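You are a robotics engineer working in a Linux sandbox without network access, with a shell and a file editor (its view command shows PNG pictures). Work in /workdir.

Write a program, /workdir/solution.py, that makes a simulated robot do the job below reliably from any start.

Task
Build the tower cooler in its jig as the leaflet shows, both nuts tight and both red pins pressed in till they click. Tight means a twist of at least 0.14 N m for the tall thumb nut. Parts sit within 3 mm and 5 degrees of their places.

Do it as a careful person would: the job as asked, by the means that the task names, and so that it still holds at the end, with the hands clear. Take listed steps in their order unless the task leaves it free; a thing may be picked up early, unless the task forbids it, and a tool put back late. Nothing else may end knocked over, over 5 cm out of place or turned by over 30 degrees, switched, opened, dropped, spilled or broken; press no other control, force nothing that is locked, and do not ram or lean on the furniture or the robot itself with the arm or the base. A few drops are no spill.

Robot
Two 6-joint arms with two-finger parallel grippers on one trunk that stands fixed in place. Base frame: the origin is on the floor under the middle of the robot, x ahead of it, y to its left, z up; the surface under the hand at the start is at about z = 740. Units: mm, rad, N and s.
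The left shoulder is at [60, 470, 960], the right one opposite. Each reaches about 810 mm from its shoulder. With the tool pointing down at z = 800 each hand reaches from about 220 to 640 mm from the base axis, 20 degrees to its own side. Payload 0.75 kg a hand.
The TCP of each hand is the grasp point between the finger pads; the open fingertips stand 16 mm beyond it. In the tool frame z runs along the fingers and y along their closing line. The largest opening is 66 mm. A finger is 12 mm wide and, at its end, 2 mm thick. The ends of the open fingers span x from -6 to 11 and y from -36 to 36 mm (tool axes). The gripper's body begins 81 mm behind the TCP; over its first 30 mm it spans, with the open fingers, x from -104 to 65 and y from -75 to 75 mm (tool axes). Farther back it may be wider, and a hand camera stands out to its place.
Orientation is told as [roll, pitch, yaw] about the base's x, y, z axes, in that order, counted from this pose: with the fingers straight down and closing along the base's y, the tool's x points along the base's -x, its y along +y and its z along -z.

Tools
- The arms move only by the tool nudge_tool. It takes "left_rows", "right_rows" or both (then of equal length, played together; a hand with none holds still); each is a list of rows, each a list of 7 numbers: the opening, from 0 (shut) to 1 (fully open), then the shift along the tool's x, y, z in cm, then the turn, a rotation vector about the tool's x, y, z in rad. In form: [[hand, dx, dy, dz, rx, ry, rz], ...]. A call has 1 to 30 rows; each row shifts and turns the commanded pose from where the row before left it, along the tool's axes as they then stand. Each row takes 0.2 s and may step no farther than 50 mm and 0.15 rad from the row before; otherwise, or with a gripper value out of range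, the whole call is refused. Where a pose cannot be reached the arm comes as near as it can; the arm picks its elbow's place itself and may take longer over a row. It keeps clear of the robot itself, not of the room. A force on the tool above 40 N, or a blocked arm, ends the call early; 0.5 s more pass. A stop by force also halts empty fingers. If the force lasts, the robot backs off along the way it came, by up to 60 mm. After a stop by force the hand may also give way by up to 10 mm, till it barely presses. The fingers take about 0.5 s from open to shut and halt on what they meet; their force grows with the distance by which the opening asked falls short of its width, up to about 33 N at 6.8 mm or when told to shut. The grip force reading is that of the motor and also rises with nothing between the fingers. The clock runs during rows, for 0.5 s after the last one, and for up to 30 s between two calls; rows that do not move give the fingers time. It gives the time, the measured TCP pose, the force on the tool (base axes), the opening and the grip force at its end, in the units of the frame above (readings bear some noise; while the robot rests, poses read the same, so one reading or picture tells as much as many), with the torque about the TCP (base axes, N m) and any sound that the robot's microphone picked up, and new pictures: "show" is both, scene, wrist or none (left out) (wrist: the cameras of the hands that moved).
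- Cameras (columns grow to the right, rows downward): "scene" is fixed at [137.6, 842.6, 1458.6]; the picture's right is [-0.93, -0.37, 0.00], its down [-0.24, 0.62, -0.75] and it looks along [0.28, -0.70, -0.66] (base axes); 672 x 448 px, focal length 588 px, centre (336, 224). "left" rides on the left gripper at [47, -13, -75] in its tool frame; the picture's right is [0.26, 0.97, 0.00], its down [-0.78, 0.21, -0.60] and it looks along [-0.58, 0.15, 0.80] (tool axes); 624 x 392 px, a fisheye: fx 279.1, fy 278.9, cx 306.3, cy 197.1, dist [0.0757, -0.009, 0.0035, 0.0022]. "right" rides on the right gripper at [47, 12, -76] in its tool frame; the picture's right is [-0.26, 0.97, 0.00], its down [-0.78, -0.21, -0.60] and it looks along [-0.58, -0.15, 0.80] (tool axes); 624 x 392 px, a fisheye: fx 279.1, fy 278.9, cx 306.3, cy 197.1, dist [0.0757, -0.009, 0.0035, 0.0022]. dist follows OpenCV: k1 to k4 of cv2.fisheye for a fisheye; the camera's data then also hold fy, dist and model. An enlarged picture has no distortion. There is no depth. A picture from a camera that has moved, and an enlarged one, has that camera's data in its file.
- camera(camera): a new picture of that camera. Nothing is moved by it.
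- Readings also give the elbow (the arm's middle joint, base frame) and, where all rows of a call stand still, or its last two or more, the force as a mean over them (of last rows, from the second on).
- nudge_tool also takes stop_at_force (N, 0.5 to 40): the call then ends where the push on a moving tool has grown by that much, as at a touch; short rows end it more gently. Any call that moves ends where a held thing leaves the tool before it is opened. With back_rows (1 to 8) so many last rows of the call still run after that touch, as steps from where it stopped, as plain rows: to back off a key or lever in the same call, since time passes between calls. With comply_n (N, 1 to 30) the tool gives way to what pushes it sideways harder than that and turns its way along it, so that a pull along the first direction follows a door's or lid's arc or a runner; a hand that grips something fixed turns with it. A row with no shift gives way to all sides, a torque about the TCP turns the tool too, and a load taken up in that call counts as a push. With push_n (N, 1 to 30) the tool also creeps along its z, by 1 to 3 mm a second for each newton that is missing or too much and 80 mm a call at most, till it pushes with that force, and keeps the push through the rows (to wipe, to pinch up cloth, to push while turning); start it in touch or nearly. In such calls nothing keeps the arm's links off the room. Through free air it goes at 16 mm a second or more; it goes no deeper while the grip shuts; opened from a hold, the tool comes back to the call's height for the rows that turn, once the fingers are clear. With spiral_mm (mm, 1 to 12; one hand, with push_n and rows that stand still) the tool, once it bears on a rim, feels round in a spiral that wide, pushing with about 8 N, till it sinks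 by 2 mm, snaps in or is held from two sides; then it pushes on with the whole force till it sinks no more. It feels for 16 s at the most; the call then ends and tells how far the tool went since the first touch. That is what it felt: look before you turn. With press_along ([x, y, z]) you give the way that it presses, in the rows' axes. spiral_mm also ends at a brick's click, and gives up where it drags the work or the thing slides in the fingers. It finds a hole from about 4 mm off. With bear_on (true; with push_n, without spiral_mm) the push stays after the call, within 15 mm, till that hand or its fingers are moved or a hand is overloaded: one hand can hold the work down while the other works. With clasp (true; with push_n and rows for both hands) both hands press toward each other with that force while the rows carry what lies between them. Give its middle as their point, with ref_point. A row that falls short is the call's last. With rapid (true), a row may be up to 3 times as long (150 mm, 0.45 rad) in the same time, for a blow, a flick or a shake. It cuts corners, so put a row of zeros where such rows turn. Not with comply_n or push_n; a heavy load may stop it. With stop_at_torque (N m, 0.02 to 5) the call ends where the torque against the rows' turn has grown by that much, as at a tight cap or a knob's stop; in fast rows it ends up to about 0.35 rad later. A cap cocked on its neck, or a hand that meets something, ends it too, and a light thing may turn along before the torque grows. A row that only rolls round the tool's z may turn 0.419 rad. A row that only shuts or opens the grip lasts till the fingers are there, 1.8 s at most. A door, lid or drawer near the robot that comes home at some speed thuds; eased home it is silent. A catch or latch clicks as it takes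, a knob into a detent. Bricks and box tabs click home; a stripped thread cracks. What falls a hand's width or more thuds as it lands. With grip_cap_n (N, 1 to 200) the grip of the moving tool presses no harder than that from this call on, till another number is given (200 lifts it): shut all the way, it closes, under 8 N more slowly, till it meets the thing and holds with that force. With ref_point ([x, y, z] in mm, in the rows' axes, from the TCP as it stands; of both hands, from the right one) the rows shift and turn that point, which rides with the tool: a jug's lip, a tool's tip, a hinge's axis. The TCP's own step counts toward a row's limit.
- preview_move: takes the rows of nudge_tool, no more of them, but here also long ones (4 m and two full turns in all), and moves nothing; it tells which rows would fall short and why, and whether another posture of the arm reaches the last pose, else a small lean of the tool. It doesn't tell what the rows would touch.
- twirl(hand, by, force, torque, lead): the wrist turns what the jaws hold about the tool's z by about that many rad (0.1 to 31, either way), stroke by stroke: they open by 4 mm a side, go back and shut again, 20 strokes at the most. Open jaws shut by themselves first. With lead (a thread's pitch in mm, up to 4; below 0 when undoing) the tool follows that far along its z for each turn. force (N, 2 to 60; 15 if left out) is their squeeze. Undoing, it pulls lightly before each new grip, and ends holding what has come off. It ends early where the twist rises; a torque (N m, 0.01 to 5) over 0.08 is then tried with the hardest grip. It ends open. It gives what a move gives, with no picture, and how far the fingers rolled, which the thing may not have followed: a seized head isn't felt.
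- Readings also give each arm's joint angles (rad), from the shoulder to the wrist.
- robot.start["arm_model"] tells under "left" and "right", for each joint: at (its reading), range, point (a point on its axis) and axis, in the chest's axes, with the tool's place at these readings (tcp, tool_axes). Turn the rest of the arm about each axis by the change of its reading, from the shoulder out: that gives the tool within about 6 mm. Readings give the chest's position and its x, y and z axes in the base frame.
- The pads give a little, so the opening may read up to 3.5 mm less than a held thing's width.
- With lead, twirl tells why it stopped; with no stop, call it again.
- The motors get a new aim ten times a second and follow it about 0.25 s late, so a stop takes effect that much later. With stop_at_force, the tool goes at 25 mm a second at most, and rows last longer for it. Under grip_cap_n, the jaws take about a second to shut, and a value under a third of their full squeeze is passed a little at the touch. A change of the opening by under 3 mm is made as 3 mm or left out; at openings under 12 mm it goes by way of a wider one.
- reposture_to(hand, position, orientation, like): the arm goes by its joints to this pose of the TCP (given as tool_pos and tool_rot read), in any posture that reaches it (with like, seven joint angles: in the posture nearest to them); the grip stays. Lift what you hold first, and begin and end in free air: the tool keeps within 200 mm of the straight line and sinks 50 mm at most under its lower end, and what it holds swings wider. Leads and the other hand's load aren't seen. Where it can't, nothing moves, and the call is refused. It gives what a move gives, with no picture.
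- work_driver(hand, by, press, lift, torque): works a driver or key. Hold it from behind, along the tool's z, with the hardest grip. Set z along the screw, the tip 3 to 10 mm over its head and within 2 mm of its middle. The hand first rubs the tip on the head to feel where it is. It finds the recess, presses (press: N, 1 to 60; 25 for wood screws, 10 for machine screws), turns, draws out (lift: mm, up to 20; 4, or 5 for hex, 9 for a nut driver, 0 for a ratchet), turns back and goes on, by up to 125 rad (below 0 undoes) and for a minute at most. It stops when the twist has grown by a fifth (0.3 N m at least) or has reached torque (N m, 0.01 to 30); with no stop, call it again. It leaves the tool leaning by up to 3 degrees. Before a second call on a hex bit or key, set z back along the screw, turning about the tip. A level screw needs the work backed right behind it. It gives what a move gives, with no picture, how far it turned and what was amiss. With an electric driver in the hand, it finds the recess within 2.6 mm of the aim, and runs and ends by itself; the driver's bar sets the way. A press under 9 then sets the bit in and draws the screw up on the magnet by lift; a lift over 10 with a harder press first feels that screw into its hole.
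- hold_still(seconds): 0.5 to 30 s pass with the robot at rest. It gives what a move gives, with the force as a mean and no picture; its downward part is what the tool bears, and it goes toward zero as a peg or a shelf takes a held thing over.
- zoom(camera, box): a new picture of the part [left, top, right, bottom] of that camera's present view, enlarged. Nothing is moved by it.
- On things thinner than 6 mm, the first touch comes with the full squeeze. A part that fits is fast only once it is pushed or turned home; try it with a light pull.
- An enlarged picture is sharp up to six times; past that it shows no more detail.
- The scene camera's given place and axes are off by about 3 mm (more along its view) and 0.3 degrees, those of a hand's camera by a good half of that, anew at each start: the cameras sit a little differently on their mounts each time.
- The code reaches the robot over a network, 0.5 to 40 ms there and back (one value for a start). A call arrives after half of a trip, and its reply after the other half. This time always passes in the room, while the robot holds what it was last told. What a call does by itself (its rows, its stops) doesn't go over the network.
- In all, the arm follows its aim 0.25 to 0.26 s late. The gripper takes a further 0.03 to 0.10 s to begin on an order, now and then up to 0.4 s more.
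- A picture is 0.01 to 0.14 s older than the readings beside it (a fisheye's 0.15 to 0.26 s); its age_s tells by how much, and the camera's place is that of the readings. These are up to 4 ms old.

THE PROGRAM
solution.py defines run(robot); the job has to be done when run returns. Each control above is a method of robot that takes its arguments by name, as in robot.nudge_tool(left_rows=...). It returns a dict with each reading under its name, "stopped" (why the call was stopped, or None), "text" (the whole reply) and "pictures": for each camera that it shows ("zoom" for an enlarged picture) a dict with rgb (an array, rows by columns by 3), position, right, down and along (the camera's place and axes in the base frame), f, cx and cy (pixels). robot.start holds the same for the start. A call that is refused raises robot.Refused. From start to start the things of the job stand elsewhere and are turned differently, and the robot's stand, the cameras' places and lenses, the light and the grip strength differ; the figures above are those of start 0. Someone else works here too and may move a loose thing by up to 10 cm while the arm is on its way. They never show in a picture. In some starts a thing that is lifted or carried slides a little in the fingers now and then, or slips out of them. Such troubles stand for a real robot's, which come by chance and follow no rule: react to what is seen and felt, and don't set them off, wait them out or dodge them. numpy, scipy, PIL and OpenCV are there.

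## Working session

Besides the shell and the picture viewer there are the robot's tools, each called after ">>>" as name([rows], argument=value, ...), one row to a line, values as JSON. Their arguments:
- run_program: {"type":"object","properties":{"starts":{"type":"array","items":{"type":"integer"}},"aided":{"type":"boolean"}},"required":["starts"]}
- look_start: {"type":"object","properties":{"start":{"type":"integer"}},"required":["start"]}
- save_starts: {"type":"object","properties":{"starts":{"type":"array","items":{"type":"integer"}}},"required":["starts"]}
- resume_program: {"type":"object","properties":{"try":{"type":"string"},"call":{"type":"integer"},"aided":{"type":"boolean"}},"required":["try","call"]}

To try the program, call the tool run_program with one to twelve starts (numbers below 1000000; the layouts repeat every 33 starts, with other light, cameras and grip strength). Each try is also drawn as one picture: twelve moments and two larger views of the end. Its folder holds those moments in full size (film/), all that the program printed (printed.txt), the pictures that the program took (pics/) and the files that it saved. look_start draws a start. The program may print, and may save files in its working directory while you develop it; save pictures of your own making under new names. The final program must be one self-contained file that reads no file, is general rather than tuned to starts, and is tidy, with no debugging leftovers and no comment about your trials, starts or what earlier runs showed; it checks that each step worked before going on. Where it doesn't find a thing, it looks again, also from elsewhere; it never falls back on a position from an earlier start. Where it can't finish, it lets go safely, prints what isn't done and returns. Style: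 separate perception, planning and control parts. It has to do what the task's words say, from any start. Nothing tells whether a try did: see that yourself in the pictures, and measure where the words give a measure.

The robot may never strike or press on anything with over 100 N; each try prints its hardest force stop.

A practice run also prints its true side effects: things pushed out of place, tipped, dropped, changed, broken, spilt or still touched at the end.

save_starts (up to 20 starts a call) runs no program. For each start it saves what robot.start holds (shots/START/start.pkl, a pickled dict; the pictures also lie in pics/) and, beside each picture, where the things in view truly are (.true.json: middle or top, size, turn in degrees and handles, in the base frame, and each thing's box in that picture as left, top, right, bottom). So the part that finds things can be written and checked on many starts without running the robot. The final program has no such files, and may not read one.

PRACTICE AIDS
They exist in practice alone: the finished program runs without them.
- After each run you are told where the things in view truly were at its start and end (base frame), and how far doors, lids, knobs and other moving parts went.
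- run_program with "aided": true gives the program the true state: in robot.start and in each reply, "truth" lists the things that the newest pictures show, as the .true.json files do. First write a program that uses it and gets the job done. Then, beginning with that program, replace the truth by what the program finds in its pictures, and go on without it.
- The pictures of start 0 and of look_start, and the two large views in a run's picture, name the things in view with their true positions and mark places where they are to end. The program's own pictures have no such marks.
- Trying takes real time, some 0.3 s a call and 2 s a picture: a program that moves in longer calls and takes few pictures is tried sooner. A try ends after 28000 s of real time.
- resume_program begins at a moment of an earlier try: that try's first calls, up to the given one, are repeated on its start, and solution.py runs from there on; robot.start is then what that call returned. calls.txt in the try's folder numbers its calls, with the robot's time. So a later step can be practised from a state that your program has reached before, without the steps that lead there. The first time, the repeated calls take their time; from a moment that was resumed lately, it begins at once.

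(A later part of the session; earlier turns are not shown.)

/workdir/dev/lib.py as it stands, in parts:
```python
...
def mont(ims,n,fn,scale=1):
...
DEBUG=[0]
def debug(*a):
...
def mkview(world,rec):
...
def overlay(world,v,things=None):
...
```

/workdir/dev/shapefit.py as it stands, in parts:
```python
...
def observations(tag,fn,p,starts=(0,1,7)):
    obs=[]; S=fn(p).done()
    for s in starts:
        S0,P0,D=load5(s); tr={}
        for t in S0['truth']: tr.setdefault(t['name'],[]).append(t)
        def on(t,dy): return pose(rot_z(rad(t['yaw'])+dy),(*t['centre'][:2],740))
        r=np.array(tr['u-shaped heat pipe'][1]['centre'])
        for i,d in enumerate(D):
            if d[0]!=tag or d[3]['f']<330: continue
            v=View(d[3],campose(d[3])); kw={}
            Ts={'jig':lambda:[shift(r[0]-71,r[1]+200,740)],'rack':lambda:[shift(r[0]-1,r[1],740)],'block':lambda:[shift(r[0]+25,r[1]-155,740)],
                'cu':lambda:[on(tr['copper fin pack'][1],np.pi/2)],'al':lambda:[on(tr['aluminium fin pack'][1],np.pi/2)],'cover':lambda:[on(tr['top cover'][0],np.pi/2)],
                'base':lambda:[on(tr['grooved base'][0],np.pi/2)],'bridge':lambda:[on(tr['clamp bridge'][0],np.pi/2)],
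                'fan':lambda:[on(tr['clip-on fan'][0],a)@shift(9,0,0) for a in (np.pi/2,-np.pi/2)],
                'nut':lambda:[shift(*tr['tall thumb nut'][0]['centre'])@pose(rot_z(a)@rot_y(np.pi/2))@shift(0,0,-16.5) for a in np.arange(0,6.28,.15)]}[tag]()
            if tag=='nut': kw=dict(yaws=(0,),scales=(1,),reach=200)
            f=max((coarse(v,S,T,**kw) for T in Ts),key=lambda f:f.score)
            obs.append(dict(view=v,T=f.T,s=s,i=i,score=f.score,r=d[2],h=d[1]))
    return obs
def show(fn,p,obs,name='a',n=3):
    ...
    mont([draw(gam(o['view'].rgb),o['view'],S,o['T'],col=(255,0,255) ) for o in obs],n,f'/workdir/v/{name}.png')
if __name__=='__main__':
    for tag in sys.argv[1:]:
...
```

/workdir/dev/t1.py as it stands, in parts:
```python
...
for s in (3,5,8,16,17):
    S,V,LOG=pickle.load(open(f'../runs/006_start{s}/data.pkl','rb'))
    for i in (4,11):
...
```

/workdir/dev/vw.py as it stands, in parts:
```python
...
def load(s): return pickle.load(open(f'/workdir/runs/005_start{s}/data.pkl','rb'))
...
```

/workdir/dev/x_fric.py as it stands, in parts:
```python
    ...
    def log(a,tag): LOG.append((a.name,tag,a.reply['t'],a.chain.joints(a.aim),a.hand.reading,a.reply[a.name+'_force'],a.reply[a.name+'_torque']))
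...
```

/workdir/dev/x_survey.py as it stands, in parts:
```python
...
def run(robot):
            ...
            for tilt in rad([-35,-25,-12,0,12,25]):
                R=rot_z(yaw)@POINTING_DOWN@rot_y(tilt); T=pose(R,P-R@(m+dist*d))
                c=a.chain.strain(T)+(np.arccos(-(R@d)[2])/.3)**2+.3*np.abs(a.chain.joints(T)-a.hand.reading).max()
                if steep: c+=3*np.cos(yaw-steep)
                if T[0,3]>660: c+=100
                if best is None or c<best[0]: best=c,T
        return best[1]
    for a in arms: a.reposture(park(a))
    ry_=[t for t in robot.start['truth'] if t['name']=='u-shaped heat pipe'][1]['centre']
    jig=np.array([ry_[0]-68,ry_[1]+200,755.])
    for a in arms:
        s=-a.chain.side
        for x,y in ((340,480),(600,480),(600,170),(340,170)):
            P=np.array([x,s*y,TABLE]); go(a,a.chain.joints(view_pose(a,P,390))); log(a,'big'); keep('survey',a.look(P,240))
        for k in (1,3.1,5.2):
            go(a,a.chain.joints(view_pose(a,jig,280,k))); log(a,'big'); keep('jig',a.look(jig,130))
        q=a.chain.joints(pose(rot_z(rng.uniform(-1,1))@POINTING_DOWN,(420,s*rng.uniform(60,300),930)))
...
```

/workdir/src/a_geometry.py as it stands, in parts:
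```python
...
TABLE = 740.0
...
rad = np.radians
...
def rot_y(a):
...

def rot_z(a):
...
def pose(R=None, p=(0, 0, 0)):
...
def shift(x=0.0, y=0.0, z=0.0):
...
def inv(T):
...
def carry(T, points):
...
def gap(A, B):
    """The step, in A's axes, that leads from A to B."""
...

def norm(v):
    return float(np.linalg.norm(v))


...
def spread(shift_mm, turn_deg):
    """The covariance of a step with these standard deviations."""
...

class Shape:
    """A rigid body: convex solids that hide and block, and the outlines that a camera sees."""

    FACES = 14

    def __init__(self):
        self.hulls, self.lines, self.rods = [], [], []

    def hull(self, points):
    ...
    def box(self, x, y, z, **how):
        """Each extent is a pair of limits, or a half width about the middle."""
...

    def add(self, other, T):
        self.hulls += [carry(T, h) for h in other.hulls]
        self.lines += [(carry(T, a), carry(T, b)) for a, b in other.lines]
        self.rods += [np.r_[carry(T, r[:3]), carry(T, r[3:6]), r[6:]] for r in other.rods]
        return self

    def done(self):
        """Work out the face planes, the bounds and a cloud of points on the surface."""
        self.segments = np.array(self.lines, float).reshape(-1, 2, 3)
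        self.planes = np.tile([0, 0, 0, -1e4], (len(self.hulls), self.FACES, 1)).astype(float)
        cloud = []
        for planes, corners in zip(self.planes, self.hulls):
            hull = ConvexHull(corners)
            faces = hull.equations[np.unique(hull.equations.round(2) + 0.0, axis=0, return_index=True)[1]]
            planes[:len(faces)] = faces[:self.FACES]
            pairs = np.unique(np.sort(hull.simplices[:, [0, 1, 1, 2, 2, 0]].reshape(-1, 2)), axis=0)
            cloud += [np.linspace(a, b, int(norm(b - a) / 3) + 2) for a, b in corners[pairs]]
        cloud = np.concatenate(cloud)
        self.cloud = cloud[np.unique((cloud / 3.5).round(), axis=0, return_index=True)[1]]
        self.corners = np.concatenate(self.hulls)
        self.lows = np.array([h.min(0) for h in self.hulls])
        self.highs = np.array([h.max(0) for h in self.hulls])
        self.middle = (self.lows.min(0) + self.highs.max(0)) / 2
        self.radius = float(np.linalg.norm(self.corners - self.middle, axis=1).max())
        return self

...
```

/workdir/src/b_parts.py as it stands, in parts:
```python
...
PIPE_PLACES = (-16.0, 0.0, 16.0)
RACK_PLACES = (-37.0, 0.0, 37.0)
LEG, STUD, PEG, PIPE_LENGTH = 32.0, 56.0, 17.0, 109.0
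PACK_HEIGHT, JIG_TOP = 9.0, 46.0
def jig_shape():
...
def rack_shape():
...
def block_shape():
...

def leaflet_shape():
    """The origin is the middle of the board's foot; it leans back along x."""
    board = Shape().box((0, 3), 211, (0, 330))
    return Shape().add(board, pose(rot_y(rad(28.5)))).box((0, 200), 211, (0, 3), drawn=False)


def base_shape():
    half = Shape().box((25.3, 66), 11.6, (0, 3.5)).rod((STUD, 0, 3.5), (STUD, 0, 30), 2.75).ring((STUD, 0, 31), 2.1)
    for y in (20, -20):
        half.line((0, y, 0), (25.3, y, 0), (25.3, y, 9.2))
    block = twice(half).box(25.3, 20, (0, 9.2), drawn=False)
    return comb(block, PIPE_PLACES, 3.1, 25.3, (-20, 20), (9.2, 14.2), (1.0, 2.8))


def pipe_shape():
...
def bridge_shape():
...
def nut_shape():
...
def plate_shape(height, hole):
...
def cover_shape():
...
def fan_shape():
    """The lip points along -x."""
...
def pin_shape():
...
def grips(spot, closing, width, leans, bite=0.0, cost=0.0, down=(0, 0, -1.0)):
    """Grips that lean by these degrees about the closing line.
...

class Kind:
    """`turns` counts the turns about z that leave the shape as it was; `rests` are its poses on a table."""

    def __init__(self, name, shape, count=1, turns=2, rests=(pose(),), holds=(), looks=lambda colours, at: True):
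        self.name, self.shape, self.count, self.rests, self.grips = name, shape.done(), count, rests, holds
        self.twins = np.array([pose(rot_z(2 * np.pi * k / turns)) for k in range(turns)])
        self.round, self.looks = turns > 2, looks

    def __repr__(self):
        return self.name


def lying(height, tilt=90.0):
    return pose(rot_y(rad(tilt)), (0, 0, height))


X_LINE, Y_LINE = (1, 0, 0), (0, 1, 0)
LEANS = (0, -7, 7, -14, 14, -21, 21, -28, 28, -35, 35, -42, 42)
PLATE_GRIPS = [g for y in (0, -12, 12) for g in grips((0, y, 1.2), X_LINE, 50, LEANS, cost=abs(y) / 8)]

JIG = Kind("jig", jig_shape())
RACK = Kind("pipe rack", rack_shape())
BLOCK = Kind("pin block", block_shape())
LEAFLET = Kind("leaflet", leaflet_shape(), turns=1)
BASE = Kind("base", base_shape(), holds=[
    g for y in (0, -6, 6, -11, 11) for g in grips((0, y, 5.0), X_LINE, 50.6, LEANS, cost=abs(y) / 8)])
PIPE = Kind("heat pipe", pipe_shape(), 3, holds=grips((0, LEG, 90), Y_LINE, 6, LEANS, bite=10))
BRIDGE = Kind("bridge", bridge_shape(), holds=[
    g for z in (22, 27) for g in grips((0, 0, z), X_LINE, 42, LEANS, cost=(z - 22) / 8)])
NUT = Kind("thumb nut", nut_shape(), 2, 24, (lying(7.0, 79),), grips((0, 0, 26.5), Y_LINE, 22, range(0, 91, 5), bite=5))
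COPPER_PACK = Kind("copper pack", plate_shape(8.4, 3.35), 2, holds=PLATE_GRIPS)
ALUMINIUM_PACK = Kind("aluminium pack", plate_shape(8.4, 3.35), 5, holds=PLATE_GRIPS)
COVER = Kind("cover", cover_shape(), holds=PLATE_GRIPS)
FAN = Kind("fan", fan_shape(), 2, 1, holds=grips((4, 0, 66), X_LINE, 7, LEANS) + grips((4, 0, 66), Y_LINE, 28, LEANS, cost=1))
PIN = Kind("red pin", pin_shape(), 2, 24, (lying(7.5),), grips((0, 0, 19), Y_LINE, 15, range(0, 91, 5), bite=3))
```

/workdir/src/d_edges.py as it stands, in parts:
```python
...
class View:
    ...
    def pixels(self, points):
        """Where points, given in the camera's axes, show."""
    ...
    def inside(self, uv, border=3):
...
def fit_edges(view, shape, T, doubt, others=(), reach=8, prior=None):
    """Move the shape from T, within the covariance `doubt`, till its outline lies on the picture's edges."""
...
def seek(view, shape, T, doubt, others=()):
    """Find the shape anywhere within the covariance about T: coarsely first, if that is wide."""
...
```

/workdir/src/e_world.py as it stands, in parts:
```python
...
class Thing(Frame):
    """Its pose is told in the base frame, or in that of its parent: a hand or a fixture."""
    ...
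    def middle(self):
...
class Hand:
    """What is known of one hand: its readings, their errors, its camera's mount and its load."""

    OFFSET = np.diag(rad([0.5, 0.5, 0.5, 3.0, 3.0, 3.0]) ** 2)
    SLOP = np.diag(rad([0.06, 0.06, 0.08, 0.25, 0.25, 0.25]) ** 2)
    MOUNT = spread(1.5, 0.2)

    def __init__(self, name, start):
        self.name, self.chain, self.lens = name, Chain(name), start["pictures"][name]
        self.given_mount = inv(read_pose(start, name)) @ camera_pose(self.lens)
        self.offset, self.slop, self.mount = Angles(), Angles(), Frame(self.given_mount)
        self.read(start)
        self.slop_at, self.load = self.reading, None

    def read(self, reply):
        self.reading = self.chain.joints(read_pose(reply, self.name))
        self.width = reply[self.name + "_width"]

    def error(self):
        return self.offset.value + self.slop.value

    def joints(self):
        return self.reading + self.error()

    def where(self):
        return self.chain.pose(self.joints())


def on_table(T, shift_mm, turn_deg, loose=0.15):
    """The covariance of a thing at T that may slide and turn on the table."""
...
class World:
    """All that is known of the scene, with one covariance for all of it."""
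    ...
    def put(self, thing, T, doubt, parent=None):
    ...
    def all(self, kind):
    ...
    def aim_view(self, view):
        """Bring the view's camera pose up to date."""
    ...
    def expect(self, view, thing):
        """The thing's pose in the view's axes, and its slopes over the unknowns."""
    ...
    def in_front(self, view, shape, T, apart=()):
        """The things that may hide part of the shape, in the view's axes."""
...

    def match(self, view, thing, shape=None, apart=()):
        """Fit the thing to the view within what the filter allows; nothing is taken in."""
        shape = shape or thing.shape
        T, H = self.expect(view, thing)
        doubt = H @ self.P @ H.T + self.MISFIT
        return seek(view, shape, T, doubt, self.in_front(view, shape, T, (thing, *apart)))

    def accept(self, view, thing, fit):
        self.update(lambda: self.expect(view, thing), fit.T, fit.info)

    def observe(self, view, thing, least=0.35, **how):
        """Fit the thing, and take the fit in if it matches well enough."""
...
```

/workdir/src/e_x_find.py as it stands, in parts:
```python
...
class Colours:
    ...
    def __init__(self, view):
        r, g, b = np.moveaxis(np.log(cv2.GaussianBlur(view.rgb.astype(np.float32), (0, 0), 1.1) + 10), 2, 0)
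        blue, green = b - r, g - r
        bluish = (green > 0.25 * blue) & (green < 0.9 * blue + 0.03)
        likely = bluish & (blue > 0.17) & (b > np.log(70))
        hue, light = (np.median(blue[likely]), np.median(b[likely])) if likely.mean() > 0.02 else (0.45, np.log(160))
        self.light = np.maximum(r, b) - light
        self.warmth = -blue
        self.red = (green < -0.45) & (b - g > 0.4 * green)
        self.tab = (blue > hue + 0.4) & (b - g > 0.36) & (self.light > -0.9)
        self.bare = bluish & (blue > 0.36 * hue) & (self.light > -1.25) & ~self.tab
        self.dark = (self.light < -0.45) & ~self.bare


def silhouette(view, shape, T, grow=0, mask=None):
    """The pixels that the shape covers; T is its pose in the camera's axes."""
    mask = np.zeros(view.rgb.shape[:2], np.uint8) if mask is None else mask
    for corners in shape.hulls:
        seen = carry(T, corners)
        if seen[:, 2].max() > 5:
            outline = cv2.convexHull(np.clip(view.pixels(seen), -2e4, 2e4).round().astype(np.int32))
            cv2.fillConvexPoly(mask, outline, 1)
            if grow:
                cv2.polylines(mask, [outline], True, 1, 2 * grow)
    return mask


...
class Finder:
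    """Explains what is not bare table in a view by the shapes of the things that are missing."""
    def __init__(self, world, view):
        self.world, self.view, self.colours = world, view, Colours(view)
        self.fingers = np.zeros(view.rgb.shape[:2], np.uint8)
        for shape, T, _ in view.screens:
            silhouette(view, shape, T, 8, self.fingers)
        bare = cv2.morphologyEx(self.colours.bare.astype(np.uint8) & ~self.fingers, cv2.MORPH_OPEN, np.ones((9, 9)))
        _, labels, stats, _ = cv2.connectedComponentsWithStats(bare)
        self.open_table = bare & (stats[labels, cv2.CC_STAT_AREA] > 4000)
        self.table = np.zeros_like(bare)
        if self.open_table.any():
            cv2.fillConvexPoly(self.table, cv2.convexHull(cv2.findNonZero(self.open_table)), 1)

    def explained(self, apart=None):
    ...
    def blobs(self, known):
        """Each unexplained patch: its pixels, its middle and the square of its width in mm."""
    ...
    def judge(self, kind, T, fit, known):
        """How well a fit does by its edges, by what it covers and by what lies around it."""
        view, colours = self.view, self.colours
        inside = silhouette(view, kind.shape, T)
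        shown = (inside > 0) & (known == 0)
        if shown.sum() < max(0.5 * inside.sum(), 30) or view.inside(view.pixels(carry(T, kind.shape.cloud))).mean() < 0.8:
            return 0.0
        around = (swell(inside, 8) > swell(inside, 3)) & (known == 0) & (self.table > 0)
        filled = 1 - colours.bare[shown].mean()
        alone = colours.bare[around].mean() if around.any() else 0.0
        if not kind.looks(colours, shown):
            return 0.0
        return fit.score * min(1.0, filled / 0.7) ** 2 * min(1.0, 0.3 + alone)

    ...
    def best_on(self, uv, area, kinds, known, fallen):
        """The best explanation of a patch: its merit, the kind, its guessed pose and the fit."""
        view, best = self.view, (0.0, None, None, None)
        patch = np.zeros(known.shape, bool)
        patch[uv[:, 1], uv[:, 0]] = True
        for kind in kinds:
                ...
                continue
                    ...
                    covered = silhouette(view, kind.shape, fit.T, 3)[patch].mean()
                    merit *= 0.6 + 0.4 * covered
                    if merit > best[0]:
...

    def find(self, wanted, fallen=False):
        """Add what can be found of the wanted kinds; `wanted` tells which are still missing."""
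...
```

```bash
cd /workdir && python3 - <<'E'
p='/workdir/src/a_geometry.py'; s=open(p).read()
s=s.replace('''    def done(self):''','''    def done(self, pitch=3.5):''')
a=s.index("            pairs = np.unique("); b=s.index("        self.corners =")
s=s[:a]+'''            cloud += [patch(*triangle, 0.8 * pitch) for triangle in corners[hull.simplices]]
        cloud = np.concatenate(self.hulls + cloud)
        self.cloud = cloud[np.unique((cloud / pitch).round() @ (1, 1e3, 1e6), return_index=True)[1]]
'''+s[b:]
s=s.replace('''class Shape:''','''def patch(a, b, c, pitch):
    """Points on a triangle, no farther apart than the pitch."""
    a, b, c = min(((a, b, c), (b, c, a), (c, a, b)), key=lambda t: norm(t[2] - t[1]))
    along, over = (np.linspace(0, 1, int(length / pitch) + 2) for length in (max(norm(b - a), norm(c - a)), norm(c - b)))
    return (a + along[:, None, None] * (b - a + over[:, None] * (c - b))).reshape(-1, 3)


class Shape:''')
s=s.replace('''def norm(v):
    return float(np.linalg.norm(v))''','''def norm(v):
    return float(np.sqrt(np.dot(v, v)))''')
s=s.replace('''    def add(self, other, T):
''','''    def add(self, other, T):
        """Take over another shape's solids and outlines, placed at T."""
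''')
open(p,'w').write(s)

p='/workdir/src/b_parts.py'; s=open(p).read()
a=s.index('def leaflet_shape'); b=s.index('def base_shape')
s=s[:a]+'''def leaflet_shape():
    """The origin is the middle of the board's foot; it leans back along x."""
    board = Shape().box((0, 3), 215, (0, 380))
    return Shape().add(board, pose(rot_y(rad(28.5)))).box((0, 200), 215, (0, 3), drawn=False)


'''+s[b:]
a=s.index('class Kind:')
s=s[:a]+'''class Kind:
    """`turns` counts the turns about z that leave the shape as it was; `rests` are its poses on a table."""

    def __init__(self, name, shape, count=1, turns=2, rests=(pose(),), holds=(), pitch=3.5):
        self.name, self.shape, self.count, self.rests, self.grips = name, shape.done(pitch), count, rests, holds
        self.twins = np.array([pose(rot_z(2 * np.pi * k / turns)) for k in range(turns)])
        self.round = turns > 2

    def __repr__(self):
        return self.name


def lying(height, tilt=90.0):
    return pose(rot_y(rad(tilt)), (0, 0, height))


X_LINE, Y_LINE = (1, 0, 0), (0, 1, 0)
LEANS = (0, -7, 7, -14, 14, -21, 21, -28, 28, -35, 35, -42, 42)
PLATE_GRIPS = [g for y in (0, -12, 12) for g in grips((0, y, 1.2), X_LINE, 50, LEANS, cost=abs(y) / 8)]

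JIG = Kind("jig", jig_shape())
RACK = Kind("pipe rack", rack_shape())
BLOCK = Kind("pin block", block_shape())
LEAFLET = Kind("leaflet", leaflet_shape(), turns=1, pitch=12)
BASE = Kind("base", base_shape(), holds=[
    g for y in (0, -6, 6, -11, 11) for g in grips((0, y, 5.5), X_LINE, 50.6, LEANS, cost=abs(y) / 8)])
PIPE = Kind("heat pipe", pipe_shape(), 3, rests=(lying(2.85),), holds=grips((0, LEG, 90), Y_LINE, 6, LEANS, bite=10))
BRIDGE = Kind("bridge", bridge_shape(), holds=[
    g for z in (22, 27) for g in grips((0, 0, z), X_LINE, 42, LEANS, cost=(z - 22) / 8)])
NUT = Kind("thumb nut", nut_shape(), 2, 24, (lying(6.7, 78.5),), grips((0, 0, 26.5), Y_LINE, 22, range(0, 91, 5), bite=5))
COPPER_PACK = Kind("copper pack", plate_shape(8.4, 3.35), 2, holds=PLATE_GRIPS)
ALUMINIUM_PACK = Kind("aluminium pack", plate_shape(8.4, 3.35), 5, holds=PLATE_GRIPS)
COVER = Kind("cover", cover_shape(), holds=PLATE_GRIPS)
FAN = Kind("fan", fan_shape(), 2, 1, holds=grips((4, 0, 66.5), X_LINE, 7, LEANS) + grips((4, 0, 66.5), Y_LINE, 28, LEANS, cost=1))
PIN = Kind("red pin", pin_shape(), 2, 24, (lying(7.5),), grips((0, 0, 19), Y_LINE, 15, range(0, 91, 5), bite=3))
FIXTURES = (JIG, RACK, BLOCK, LEAFLET)
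PLATES = (COPPER_PACK, ALUMINIUM_PACK, COVER)
PARTS = (BASE, PIPE, BRIDGE, NUT, *PLATES, FAN, PIN)


class Seat:
    """Where a part belongs in the jig.

    It first meets its guides `entry` above that, and may be let go `short` above it, to slide home."""

    def __init__(self, kind, x, z, entry, short=0.0, yaw=0.0, aside=0.0):
        self.kind, self.T, self.entry, self.short, self.aside = kind, pose(rot_z(yaw), (x, 0, z)), entry, short, aside


def leaflet_steps():
    """The seats in the leaflet's order."""
    pipe_foot = 15.2
    tips, cover = pipe_foot + PIPE_LENGTH, JIG_TOP + 7 * PACK_HEIGHT
    plates = [COPPER_PACK] * 2 + [ALUMINIUM_PACK] * 5 + [COVER]
    return [Seat(BASE, 0, 6, JIG_TOP - 6, 6),
            *(Seat(PIPE, x, pipe_foot, JIG_TOP - pipe_foot, 6) for x in PIPE_PLACES[::-1]),
            Seat(BRIDGE, 0, 10.5, 26.5, 14),
            *(Seat(NUT, x, 26, 11) for x in (STUD, -STUD)),
            *(Seat(kind, 0, z, tips - z, min(20, cover - z)) for kind, z in zip(plates, JIG_TOP + PACK_HEIGHT * np.arange(8))),
            *(Seat(FAN, side * (PEG + 16.5), cover + 8 - 60.6, 8, yaw=yaw, aside=side * 5) for side, yaw in ((1, 0), (-1, np.pi))),
            *(Seat(PIN, side * PEG, cover, 11) for side in (1, -1))]
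'''
open(p,'w').write(s)

p='/workdir/src/e_world.py'; s=open(p).read()
s=s.replace("rad([0.5, 0.5, 0.5, 3.0, 3.0, 3.0])","rad([0.7, 0.5, 0.5, 3.0, 3.0, 3.0])")
open(p,'w').write(s)

p='/workdir/src/e_x_find.py'; s=open(p).read()
s=s.replace('''def silhouette(''','''    def suit(self, kind, at):
        """Whether the pixels have the colours of this kind of thing."""
        red, dark, warm = self.red[at].mean(), self.dark[at].mean(), (self.warmth[at] > self.white + 0.25).mean()
        if kind is PIN:
            return red > 0.35
        if kind in (RACK, BLOCK, FAN, COVER):
            return dark > 0.35 and (kind is not COVER or warm < 0.5)
        if kind is COPPER_PACK:
            return warm > 0.5 and dark < 0.8
        if kind in (BASE, PIPE):
            return warm > 0.1 or self.glare[at].mean() > 0.3
        if kind is ALUMINIUM_PACK:
            return warm < 0.03 and dark < 0.4 and (self.warmth[at] > self.white + 0.1).mean() < 0.1
        return red < 0.2 and warm < 0.2 and dark < 0.6


def silhouette(''').replace('''        self.dark = (self.light < -0.45) & ~self.bare

''','''        self.dark = (self.light < -0.3) & ~self.bare
        self.glare = r > np.log(255)
        self.white = 0.03 + 0.35 * (0.5 - hue)
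''')
s=s.replace("if not kind.looks(colours, shown):","if not colours.suit(kind, shown):")
a=s.index('    def find(self')
s=s[:a]+'''    def search(self, wanted, fallen=False):
        """Go through the patches, the largest first, and yield the kind, pose and fit of each good match."""
        tried = []
        while wanted():
            known = self.explained()
            fresh = [(uv, area) for uv, area in self.blobs(known)
                     if not any(norm(uv.mean(0) - at) < 6 and 0.8 < area / size < 1.25 for at, size in tried)]
            if not fresh:
                return
            uv, area = fresh[0]
            tried.append((uv.mean(0), area))
            merit, kind, W, fit = self.best_on(uv, area, wanted(), known, fallen)
            if kind and merit > 0.15: debug('blob', uv.mean(0).round(), round(area), kind, round(merit, 2), round(fit.score, 2), W[:2, 3].round())
            if merit > (0.5 if kind in (JIG, *PLATES) else 0.36):
                yield kind, W, fit

    def add_missing(self, kinds, fallen=False):
        world = self.world
        for kind, W, fit in self.search(lambda: [k for k in kinds if len(world.all(k)) < k.count], fallen):
            thing = world.put(Thing(kind, W), W, on_table(W, 50, 30))
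            world.accept(self.view, thing, fit)
            if kind is RACK:
                for x in RACK_PLACES:
                    world.put(Thing(PIPE, pose()), shift(x, 0, 4), spread((0.7, 0.4, 0.2), (0.4, 1.2, 1.0)), thing)

    def rejoin(self, thing):
        """Find a known thing that a badly known camera shows far from where it is expected."""
        world, view = self.world, self.view
        world.things.remove(thing)
        fit = next((fit for _, _, fit in self.search(lambda: [thing.kind])), None)
        world.things.append(thing)
        if fit:
            expected = world.expect(view, thing)[0]
            start = min((fit.T @ twin for twin in thing.kind.twins), key=lambda T: norm(gap(expected, T)[3:]))
            world.accept(view, thing, world.match(view, thing, start=start))
        return fit is not None


class TableMap:
    """A chart of where the bare table has been seen, and where something else."""

    CELL, CORNER, SIZE = 5.0, np.array([100.0, -900.0]), (190, 360)

    def __init__(self):
        self.bare, self.seen = np.zeros(self.SIZE, bool), np.zeros(self.SIZE, bool)
        self.points = np.dstack([*(np.indices(self.SIZE) * self.CELL + self.CORNER[:, None, None]), np.full(self.SIZE, TABLE)])

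    def add(self, finder):
        view = finder.view
        seen = carry(inv(view.at), self.points)
        uv = view.pixels(seen)
        shown = view.inside(uv) & (seen[..., 2] > 50) & (view.at[2, 3] - TABLE > 0.5 * np.linalg.norm(seen, axis=2))
        col, row = uv[shown].round().astype(int).T
        self.bare[shown] |= finder.open_table[row, col] > 0
        self.seen[shown] |= finder.fingers[row, col] == 0

    def inland(self):
        """For each cell, how far it lies inside the table's rim."""
        top = np.zeros(self.SIZE, np.uint8)
        bare = cv2.morphologyEx(self.bare.astype(np.uint8), cv2.MORPH_OPEN, np.ones((7, 7)))
        if bare.any():
            cv2.fillConvexPoly(top, cv2.convexHull(cv2.findNonZero(bare)), 1)
        return cv2.distanceTransform(top, cv2.DIST_L2, 3) * self.CELL

    def leaflet(self):
        """The pose of a wide board's foot, with bare table before and beside it, or None."""
        chart = (self.bare * 1.0 - (self.seen & ~self.bare)).astype(np.float32)
        x, y = np.indices((61, 121)) * self.CELL - np.array([150.0, 300.0])[:, None, None]
        best = 0.0, None
        for yaw in rad(np.arange(-30, 31, 1.5)):
            behind, beside = x * np.cos(yaw) + y * np.sin(yaw), np.abs(y * np.cos(yaw) - x * np.sin(yaw))
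            board = (behind > 0) & (behind < 50) & (beside < 211)
            mask = (((behind > -30) & (behind < 25) & (beside < 250) & ~board) * 1.0 - board).astype(np.float32)
            score = cv2.filter2D(chart, -1, mask, borderType=cv2.BORDER_CONSTANT) / np.abs(mask).sum()
            cell = np.unravel_index(score.argmax(), self.SIZE)
            if score[cell] > best[0]:
                best = score[cell], pose(rot_z(yaw), self.points[cell])
        debug('leaflet', best[0])
        return best[1] if best[0] > 0.7 else None
'''
open(p,'w').write(s)
p='/workdir/src/e_world.py'; s=open(p).read()
a=s.index('    def match('); b=s.index('    def accept(')
s=s[:a]+'''    def match(self, view, thing, shape=None, apart=(), start=None):
        """Fit the thing to the view within what the filter allows; nothing is taken in."""
        shape = shape or thing.shape
        T, H = self.expect(view, thing)
        doubt, others = H @ self.P @ H.T + self.MISFIT, self.in_front(view, shape, T, (thing, *apart))
        return seek(view, shape, T, doubt, others) if start is None else fit_edges(view, shape, start, doubt, others, 6, T)

'''+s[b:]
open(p,'w').write(s)
E
cd dev && cat > t2.py <<'E'
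from lib import *
import json
def truth(s): return json.load(open(f'../shots/{s}/pics/000_scene.true.json'))['things']
NAMES={'grooved base':BASE,'clamp bridge':BRIDGE,'copper fin pack':COPPER_PACK,'aluminium fin pack':ALUMINIUM_PACK,'top cover':COVER,'clip-on fan':FAN,'tall thumb nut':NUT,'u-shaped heat pipe':PIPE}
def calibrated(s):
    S,V,LOG=pickle.load(open(f'../runs/006_start{s}/data.pkl','rb')); w=World(S)
    for i in (11,12,13,5,6,4):
        v=mkview(w,V[i])
        if not w.all(JIG): Finder(w,v).add_missing([JIG])
        elif w.observe(v,w.all(JIG)[0],.55).score<.55: print('rejoin',s,i,Finder(w,v).rejoin(w.all(JIG)[0]))
    return S,V,w
if __name__=='__main__':
  for s in map(int,sys.argv[1:]):
    S,V,w=calibrated(s); t0=time.time(); DEBUG[0]=len(sys.argv)==2
    F=[Finder(w,mkview(w,r)) for r in V if r[0]=='survey']; tm=TableMap()
    for f in F: w.aim_view(f.view); tm.add(f)
    L=tm.leaflet(); print(s,'leaflet',None if L is None else (L[:2,3],np.degrees(np.arctan2(L[1,0],L[0,0]))),w.all(JIG)[0].T[:2,3])
    if L is not None: w.put(Thing(LEAFLET,L),L,on_table(L,5,1))
    for kinds in ([RACK],[BLOCK,BASE,BRIDGE,NUT,*PLATES,FAN,PIN]):
        for f in F: w.aim_view(f.view); f.add_missing(kinds)
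    print('missing',[(k,k.count-len(w.all(k))) for k in FIXTURES+PARTS if len(w.all(k))<k.count],'%.1fs'%(time.time()-t0))
    print('err',[round(min([norm(x.middle()[:2]-t['centre'][:2]) for x in w.all(NAMES[t['name']])] or [-1]),1) for t in truth(s)])
    mont([overlay(w,f.view) for f in F],4,f'../v/s{s}.png',.75)
E
python3 t2.py 1 3 5 8 16 17
```

```text
rejoin 1 5 True
1 leaflet (array([ 690., -100.]), np.float64(3.0000000000000004)) [461.09 -98.94]
missing [] 9.9s
err [4.8, 3.6, 2.6, 3.4, 1.5, 1.3, 4.2, 2.5, 2.6, 1.9, 1.6, 0.5, 1.8, 1.2, 1.8, 5.7]
3 leaflet (array([640.,  35.]), np.float64(-3.0000000000000004)) [408.95  99.31]
missing [] 8.9s
err [7.0, 6.6, 5.6, 5.3, 9.2, 0.8, 2.3, 1.0, 1.2, 1.5, 5.3, 8.2, 3.8, 5.2, 4.5, 7.2]
rejoin 5 5 True
5 leaflet (array([680.,  25.]), np.float64(1.5000000000000002)) [455.19  -1.81]
missing [(base, 1)] 10.2s
err [-1, 4.8, 5.5, 4.8, 3.6, 7.3, 7.1, 2.9, 6.9, 3.5, 3.5, 8.5, 6.8, 2.2, 0.9, 0.8]
rejoin 8 5 True
8 leaflet (array([ 735., -110.]), np.float64(-1.5000000000000002)) [ 515.11 -154.84]
missing [] 9.8s
err [3.0, 8.6, 7.6, 7.8, 11.2, 7.7, 9.3, 4.3, 4.7, 6.6, 5.8, 7.1, 5.4, 3.9, 5.7, 202.2]
rejoin 16 5 True
16 leaflet (array([705.,  50.]), np.float64(3.0000000000000004)) [510.02   2.83]
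missing [(copper pack, 1)] 9.2s
err [4.7, 2.2, 2.7, 2.9, 4.8, 4.6, 281.2, 3.5, 4.3, 5.1, 3.3, 2.6, 1.7, 92.3, 8.2, 5.8]
17 leaflet (array([690.,  90.]), np.float64(1.5000000000000002)) [458.83 152.16]
missing [] 7.9s
err [5.8, 3.5, 4.3, 3.9, 7.7, 6.4, 6.1, 6.5, 3.0, 5.8, 4.1, 4.8, 6.3, 6.1, 6.4, 360.1]
```

```bash
cd /workdir/dev && python3 t2.py 16 | grep -v "^leaflet"; python3 t2.py 8 | grep -E "nut|err"; python3 t2.py 17 | grep -E "nut|err";  python3 t2.py 5 | grep -E "blob"
```

```text
rejoin 16 5 True
16 leaflet (array([705.,  50.]), np.float64(3.0000000000000004)) [510.02   2.83]
blob [299. 367.] 10573 pipe rack 0.64 0.64 [ 582. -203.]
blob [162. 181.] 3797 cover 0.89 0.89 [406. 366.]
blob [461. 146.] 4314 copper pack 0.9 0.9 [599. 321.]
blob [297.  92.] 4159 aluminium pack 0.89 0.89 [701. 385.]
blob [607. 108.] 976 thumb nut 0.21 0.28 [529. 232.]
blob [587. 304.] 6833 aluminium pack 0.57 0.73 [345.  52.]
blob [371. 383.] 4553 aluminium pack 0.92 0.92 [528. 195.]
blob [444. 425.] 4395 aluminium pack 0.78 0.78 [443. 193.]
blob [319. 249.] 4221 aluminium pack 0.88 0.88 [620. 125.]
blob [580. 271.] 3548 bridge 0.55 0.55 [408.  24.]
blob [520. 476.] 2630 pin block 0.5 0.54 [350. 197.]
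blob [540.  35.] 285 red pin 0.47 0.47 [544. -78.]
blob [535. 214.] 3109 fan 0.68 0.68 [ 471. -379.]
blob [578.  65.] 1103 fan 0.17 0.19 [ 468. -307.]
blob [323. 364.] 420 thumb nut 0.48 0.57 [ 383. -511.]
blob [ 33. 281.] 1143 fan 0.26 0.46 [ 482. -293.]
blob [244.  99.] 445 thumb nut 0.26 0.43 [ 665. -329.]
blob [103. 430.] 3720 base 0.65 0.65 [ 381. -144.]
blob [398. 500.] 2704 fan 0.46 0.62 [ 602. -342.]
blob [231. 512.] 2448 thumb nut 0.27 0.55 [ 464. -254.]
blob [376. 457.] 474 thumb nut 0.45 0.48 [ 581. -300.]
blob [ 13. 353.] 335 red pin 0.68 0.71 [325. -25.]
missing [(copper pack, 1)] 10.2s
err [4.7, 2.2, 2.7, 2.9, 4.8, 4.6, 281.2, 3.5, 4.3, 5.1, 3.3, 2.6, 1.7, 92.3, 8.2, 5.8]
blob [601. 202.] 1817 thumb nut 0.32 0.48 [529. 178.]
blob [515. 480.] 1277 thumb nut 0.44 0.55 [337. 137.]
blob [523. 486.] 567 thumb nut 0.51 0.52 [308. 133.]
err [3.0, 8.6, 7.6, 7.8, 11.2, 7.7, 9.3, 4.3, 4.7, 6.6, 5.8, 7.1, 5.4, 3.9, 5.7, 202.2]
blob [596. 310.] 1356 thumb nut 0.44 0.57 [353.  52.]
blob [609. 306.] 697 thumb nut 0.4 0.45 [339.  35.]
err [5.8, 3.5, 4.3, 3.9, 7.7, 6.4, 6.1, 6.5, 3.0, 5.8, 4.1, 4.8, 6.3, 6.1, 6.4, 360.1]
blob [221. 355.] 14841 pipe rack 0.62 0.71 [ 526. -207.]
blob [288. 240.] 4754 aluminium pack 0.91 0.91 [333. 429.]
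blob [ 69. 193.] 4096 aluminium pack 0.89 0.89 [479. 366.]
blob [389.  83.] 4024 aluminium pack 0.88 0.88 [672. 341.]
blob [396. 447.] 5408 copper pack 0.86 0.87 [479. 228.]
blob [316. 339.] 4937 copper pack 0.83 0.83 [594. 182.]
blob [430.  73.] 3811 aluminium pack 0.78 0.78 [609. -28.]
blob [497. 384.] 3667 cover 0.77 0.77 [424. 129.]
blob [605. 387.] 2364 thumb nut 0.28 0.46 [336.  95.]
blob [608.  84.] 471 thumb nut 0.21 0.45 [ 506. -105.]
blob [311. 145.] 4467 aluminium pack 0.88 0.88 [313.  64.]
blob [466. 319.] 342 red pin 0.66 0.66 [ 453. -454.]
blob [155. 205.] 8173 fan 0.52 0.71 [ 609. -383.]
blob [131. 218.] 5754 bridge 0.36 0.46 [ 555. -355.]
blob [ 25. 439.] 1373 thumb nut 0.32 0.46 [ 318. -385.]
blob [259. 418.] 580 thumb nut 0.59 0.59 [ 491. -531.]
blob [ 47. 265.] 367 red pin 0.61 0.61 [ 465. -293.]
blob [341. 508.] 3650 pin block 0.7 0.75 [ 555. -356.]
blob [165. 307.] 3570 fan 0.63 0.72 [ 475. -114.]
blob [315. 514.] 575 thumb nut 0.64 0.64 [ 509. -327.]
blob [338. 150.] 11285 base 0.22 0.71 [344. -84.]
blob [236. 448.] 4245 bridge 0.79 0.79 [ 309. -324.]
```

View /workdir/v/s16.png

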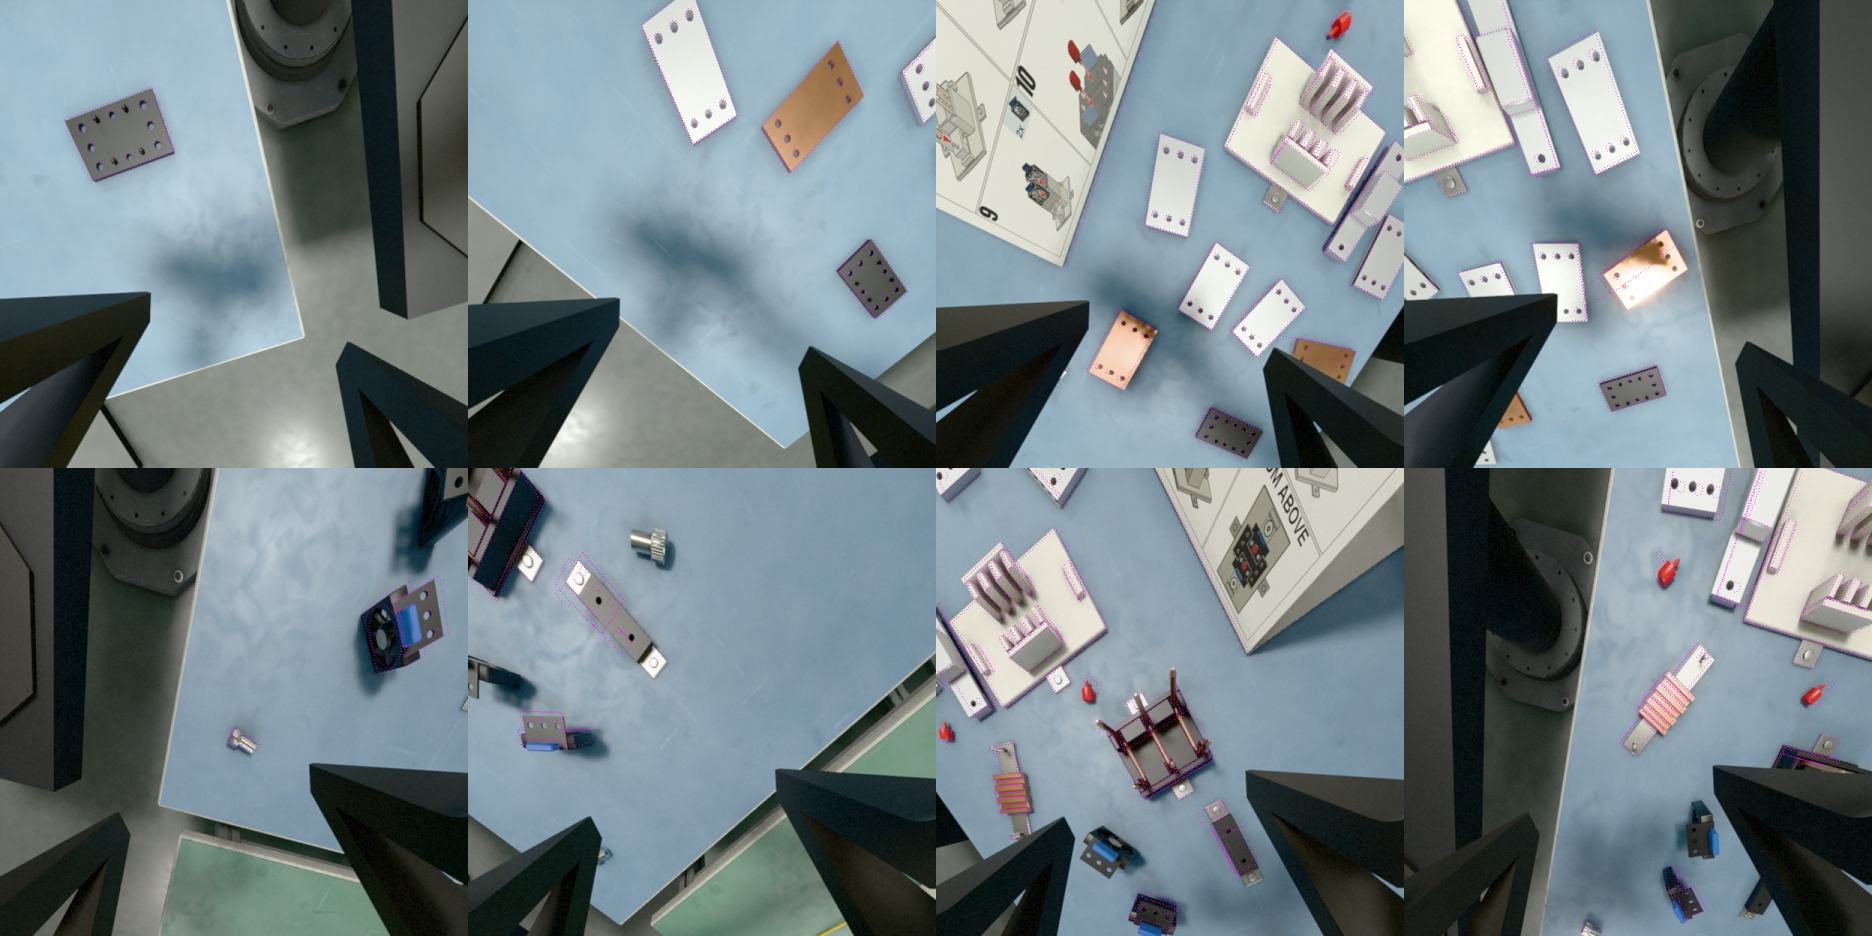

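```bash
cd /workdir && python3 - <<'E'
p='/workdir/src/e_x_find.py'; s=open(p).read()
s=s.replace('''        if kind in (RACK, BLOCK, FAN, COVER):
            return dark > 0.35 and (kind is not COVER or warm < 0.5)
''','''        if kind is FAN:
            return dark > 0.2 and self.tab[at].mean() > 0.015
        if kind in (RACK, BLOCK, COVER):
            return dark > 0.35 and warm < (0.7 if kind is RACK else 0.4)
''')
s=s.replace("min(1.0, 0.3 + alone)","min(1.0, 0.6 + 0.5 * alone)").replace("merit *= 0.6 + 0.4 * covered","merit *= min(1.0, 0.45 + 0.7 * covered)")
s=s.replace('''        self.table = np.zeros_like(bare)
''','''        self.table, self.tried = np.zeros_like(bare), []
''')
a=s.index('    def search(self'); b=s.index('class TableMap')
s=s[:a]+'''    def search(self, wanted, fallen=False):
        """Go through the patches not yet tried, the largest first, and yield the best match of each."""
        while wanted():
            self.world.aim_view(self.view)
            known = self.explained()
            fresh = [(uv, area) for uv, area in self.blobs(known) if not any(
                norm(uv.mean(0) - at) < 6 and 0.8 < area / size < 1.25 and set(wanted()) <= kinds
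                for at, size, kinds in self.tried)]
            if not fresh:
                return
            uv, area = fresh[0]
            self.tried.append((uv.mean(0), area, set(wanted())))
            merit, kind, W, fit = self.best_on(uv, area, wanted(), known, fallen)
            if kind and merit > 0.15: debug('blob', uv.mean(0).round(), round(area), kind, round(merit, 2), round(fit.score, 2), W[:2, 3].round())
            if merit > (0.5 if kind in (JIG, *PLATES) else 0.33):
                yield merit, kind, W, fit

    def bareness(self, shape, W, apart=None):
        """How much of what the shape would cover shows bare table; None if too little of it would show."""
        self.world.aim_view(self.view)
        T = inv(self.view.at) @ W
        seen = carry(T, shape.cloud[::5])
        if seen[:, 2].min() < 30 or self.view.inside(self.view.pixels(seen)).mean() < 0.7:
            return None
        inside = silhouette(self.view, shape, T) > 0
        shown = inside & (self.explained(apart) == 0)
        return self.colours.bare[shown].mean() if shown.sum() > max(0.5 * inside.sum(), 30) else None

    def rejoin(self, thing):
        """Find a known thing that a badly known camera shows far from where it is expected."""
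        world, view = self.world, self.view
        world.things.remove(thing)
        fit = next((fit for *_, fit in self.search(lambda: [thing.kind])), None)
        world.things.append(thing)
        if fit:
            expected = world.expect(view, thing)[0]
            start = min((fit.T @ twin for twin in thing.kind.twins), key=lambda T: norm(gap(expected, T)[3:]))
            world.accept(view, thing, world.match(view, thing, start=start))
        return fit is not None


def add_missing(world, finders, kinds, fallen=False):
    """Add the missing things of these kinds: clear matches at once, then the best of the doubtful ones."""
    def wanted():
        return [kind for kind in kinds if len(world.all(kind)) < kind.count]

    def add(finder, kind, W, fit):
        thing = world.put(Thing(kind, W), W, on_table(W, 50, 30))
        world.accept(finder.view, thing, fit)
        if kind is RACK:
            for x in RACK_PLACES:
                world.put(Thing(PIPE, pose()), shift(x, 0, 4), spread((0.7, 0.4, 0.2), (0.4, 1.2, 1.0)), thing)
        for other in finders:
            if other is not finder and other.bareness(kind.shape, thing.T, thing) is not None:
                world.observe(other.view, thing, 0.5)

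    def stands(finder, kind, W):
        if kind not in wanted() or finder.bareness(kind.shape, W) is None:
            return False
        return all((other.bareness(kind.shape, W) or 0) < 0.8 for other in finders)

    doubtful = []
    while True:
        for finder in finders:
            for merit, *match in finder.search(wanted, fallen):
                if merit > 0.6:
                    add(finder, *match)
                else:
                    doubtful.append((merit, finder, *match))
        doubtful.sort(key=lambda entry: entry[0])
        while doubtful and not stands(*doubtful[-1][1:4]):
            doubtful.pop()
        if not doubtful:
            return
        add(*doubtful.pop()[1:])


'''+s[b:]
open(p,'w').write(s)
s=open('dev/t2.py').read()
s=s.replace("Finder(w,v).add_missing([JIG])","add_missing(w,[Finder(w,v)],[JIG])").replace("        for f in F: w.aim_view(f.view); f.add_missing(kinds)","        add_missing(w,F,kinds)")
open('dev/t2.py','w').write(s)
E
cd dev; python3 t2.py 1 3 5 8 16 17
```

```text
rejoin 1 5 True
1 leaflet (array([ 690., -100.]), np.float64(3.0000000000000004)) [461.09 -98.94]
missing [] 10.8s
err [3.2, 3.6, 2.6, 3.6, 3.1, 1.2, 0.6, 1.7, 3.1, 1.8, 0.6, 1.0, 3.0, 2.8, 4.3, 3.6]
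3 leaflet (array([640.,  35.]), np.float64(-3.0000000000000004)) [408.95  99.31]
missing [] 9.6s
err [4.8, 2.0, 2.3, 1.7, 4.0, 0.8, 1.2, 0.2, 1.4, 1.3, 0.7, 2.2, 0.2, 1.8, 4.6, 1.1]
rejoin 5 5 True
5 leaflet (array([680.,  25.]), np.float64(1.5000000000000002)) [455.19  -1.81]
missing [] 11.8s
err [5.0, 5.7, 6.4, 6.0, 5.2, 5.5, 5.0, 1.4, 5.7, 2.9, 3.3, 7.3, 6.2, 2.4, 2.9, 6.0]
rejoin 8 5 True
8 leaflet (array([ 735., -110.]), np.float64(-1.5000000000000002)) [ 515.11 -154.84]
missing [] 10.9s
err [4.4, 6.1, 5.3, 6.0, 6.9, 4.7, 4.5, 3.3, 3.2, 3.2, 3.2, 4.0, 4.9, 4.9, 5.2, 4.9]
rejoin 16 5 True
16 leaflet (array([705.,  50.]), np.float64(3.0000000000000004)) [510.02   2.83]
missing [(thumb nut, 1), (copper pack, 1)] 11.3s
err [3.3, 2.6, 2.2, 3.0, 5.7, 4.4, 279.0, 5.0, 5.2, 5.9, 4.7, 3.5, 2.8, 4.8, 7.0, 5.9]
17 leaflet (array([690.,  90.]), np.float64(1.5000000000000002)) [458.83 152.16]
missing [] 10.0s
err [2.8, 1.6, 0.7, 1.6, 1.1, 0.6, 1.6, 2.4, 2.0, 1.3, 5.3, 4.5, 2.1, 3.7, 2.1, 0.7]
```

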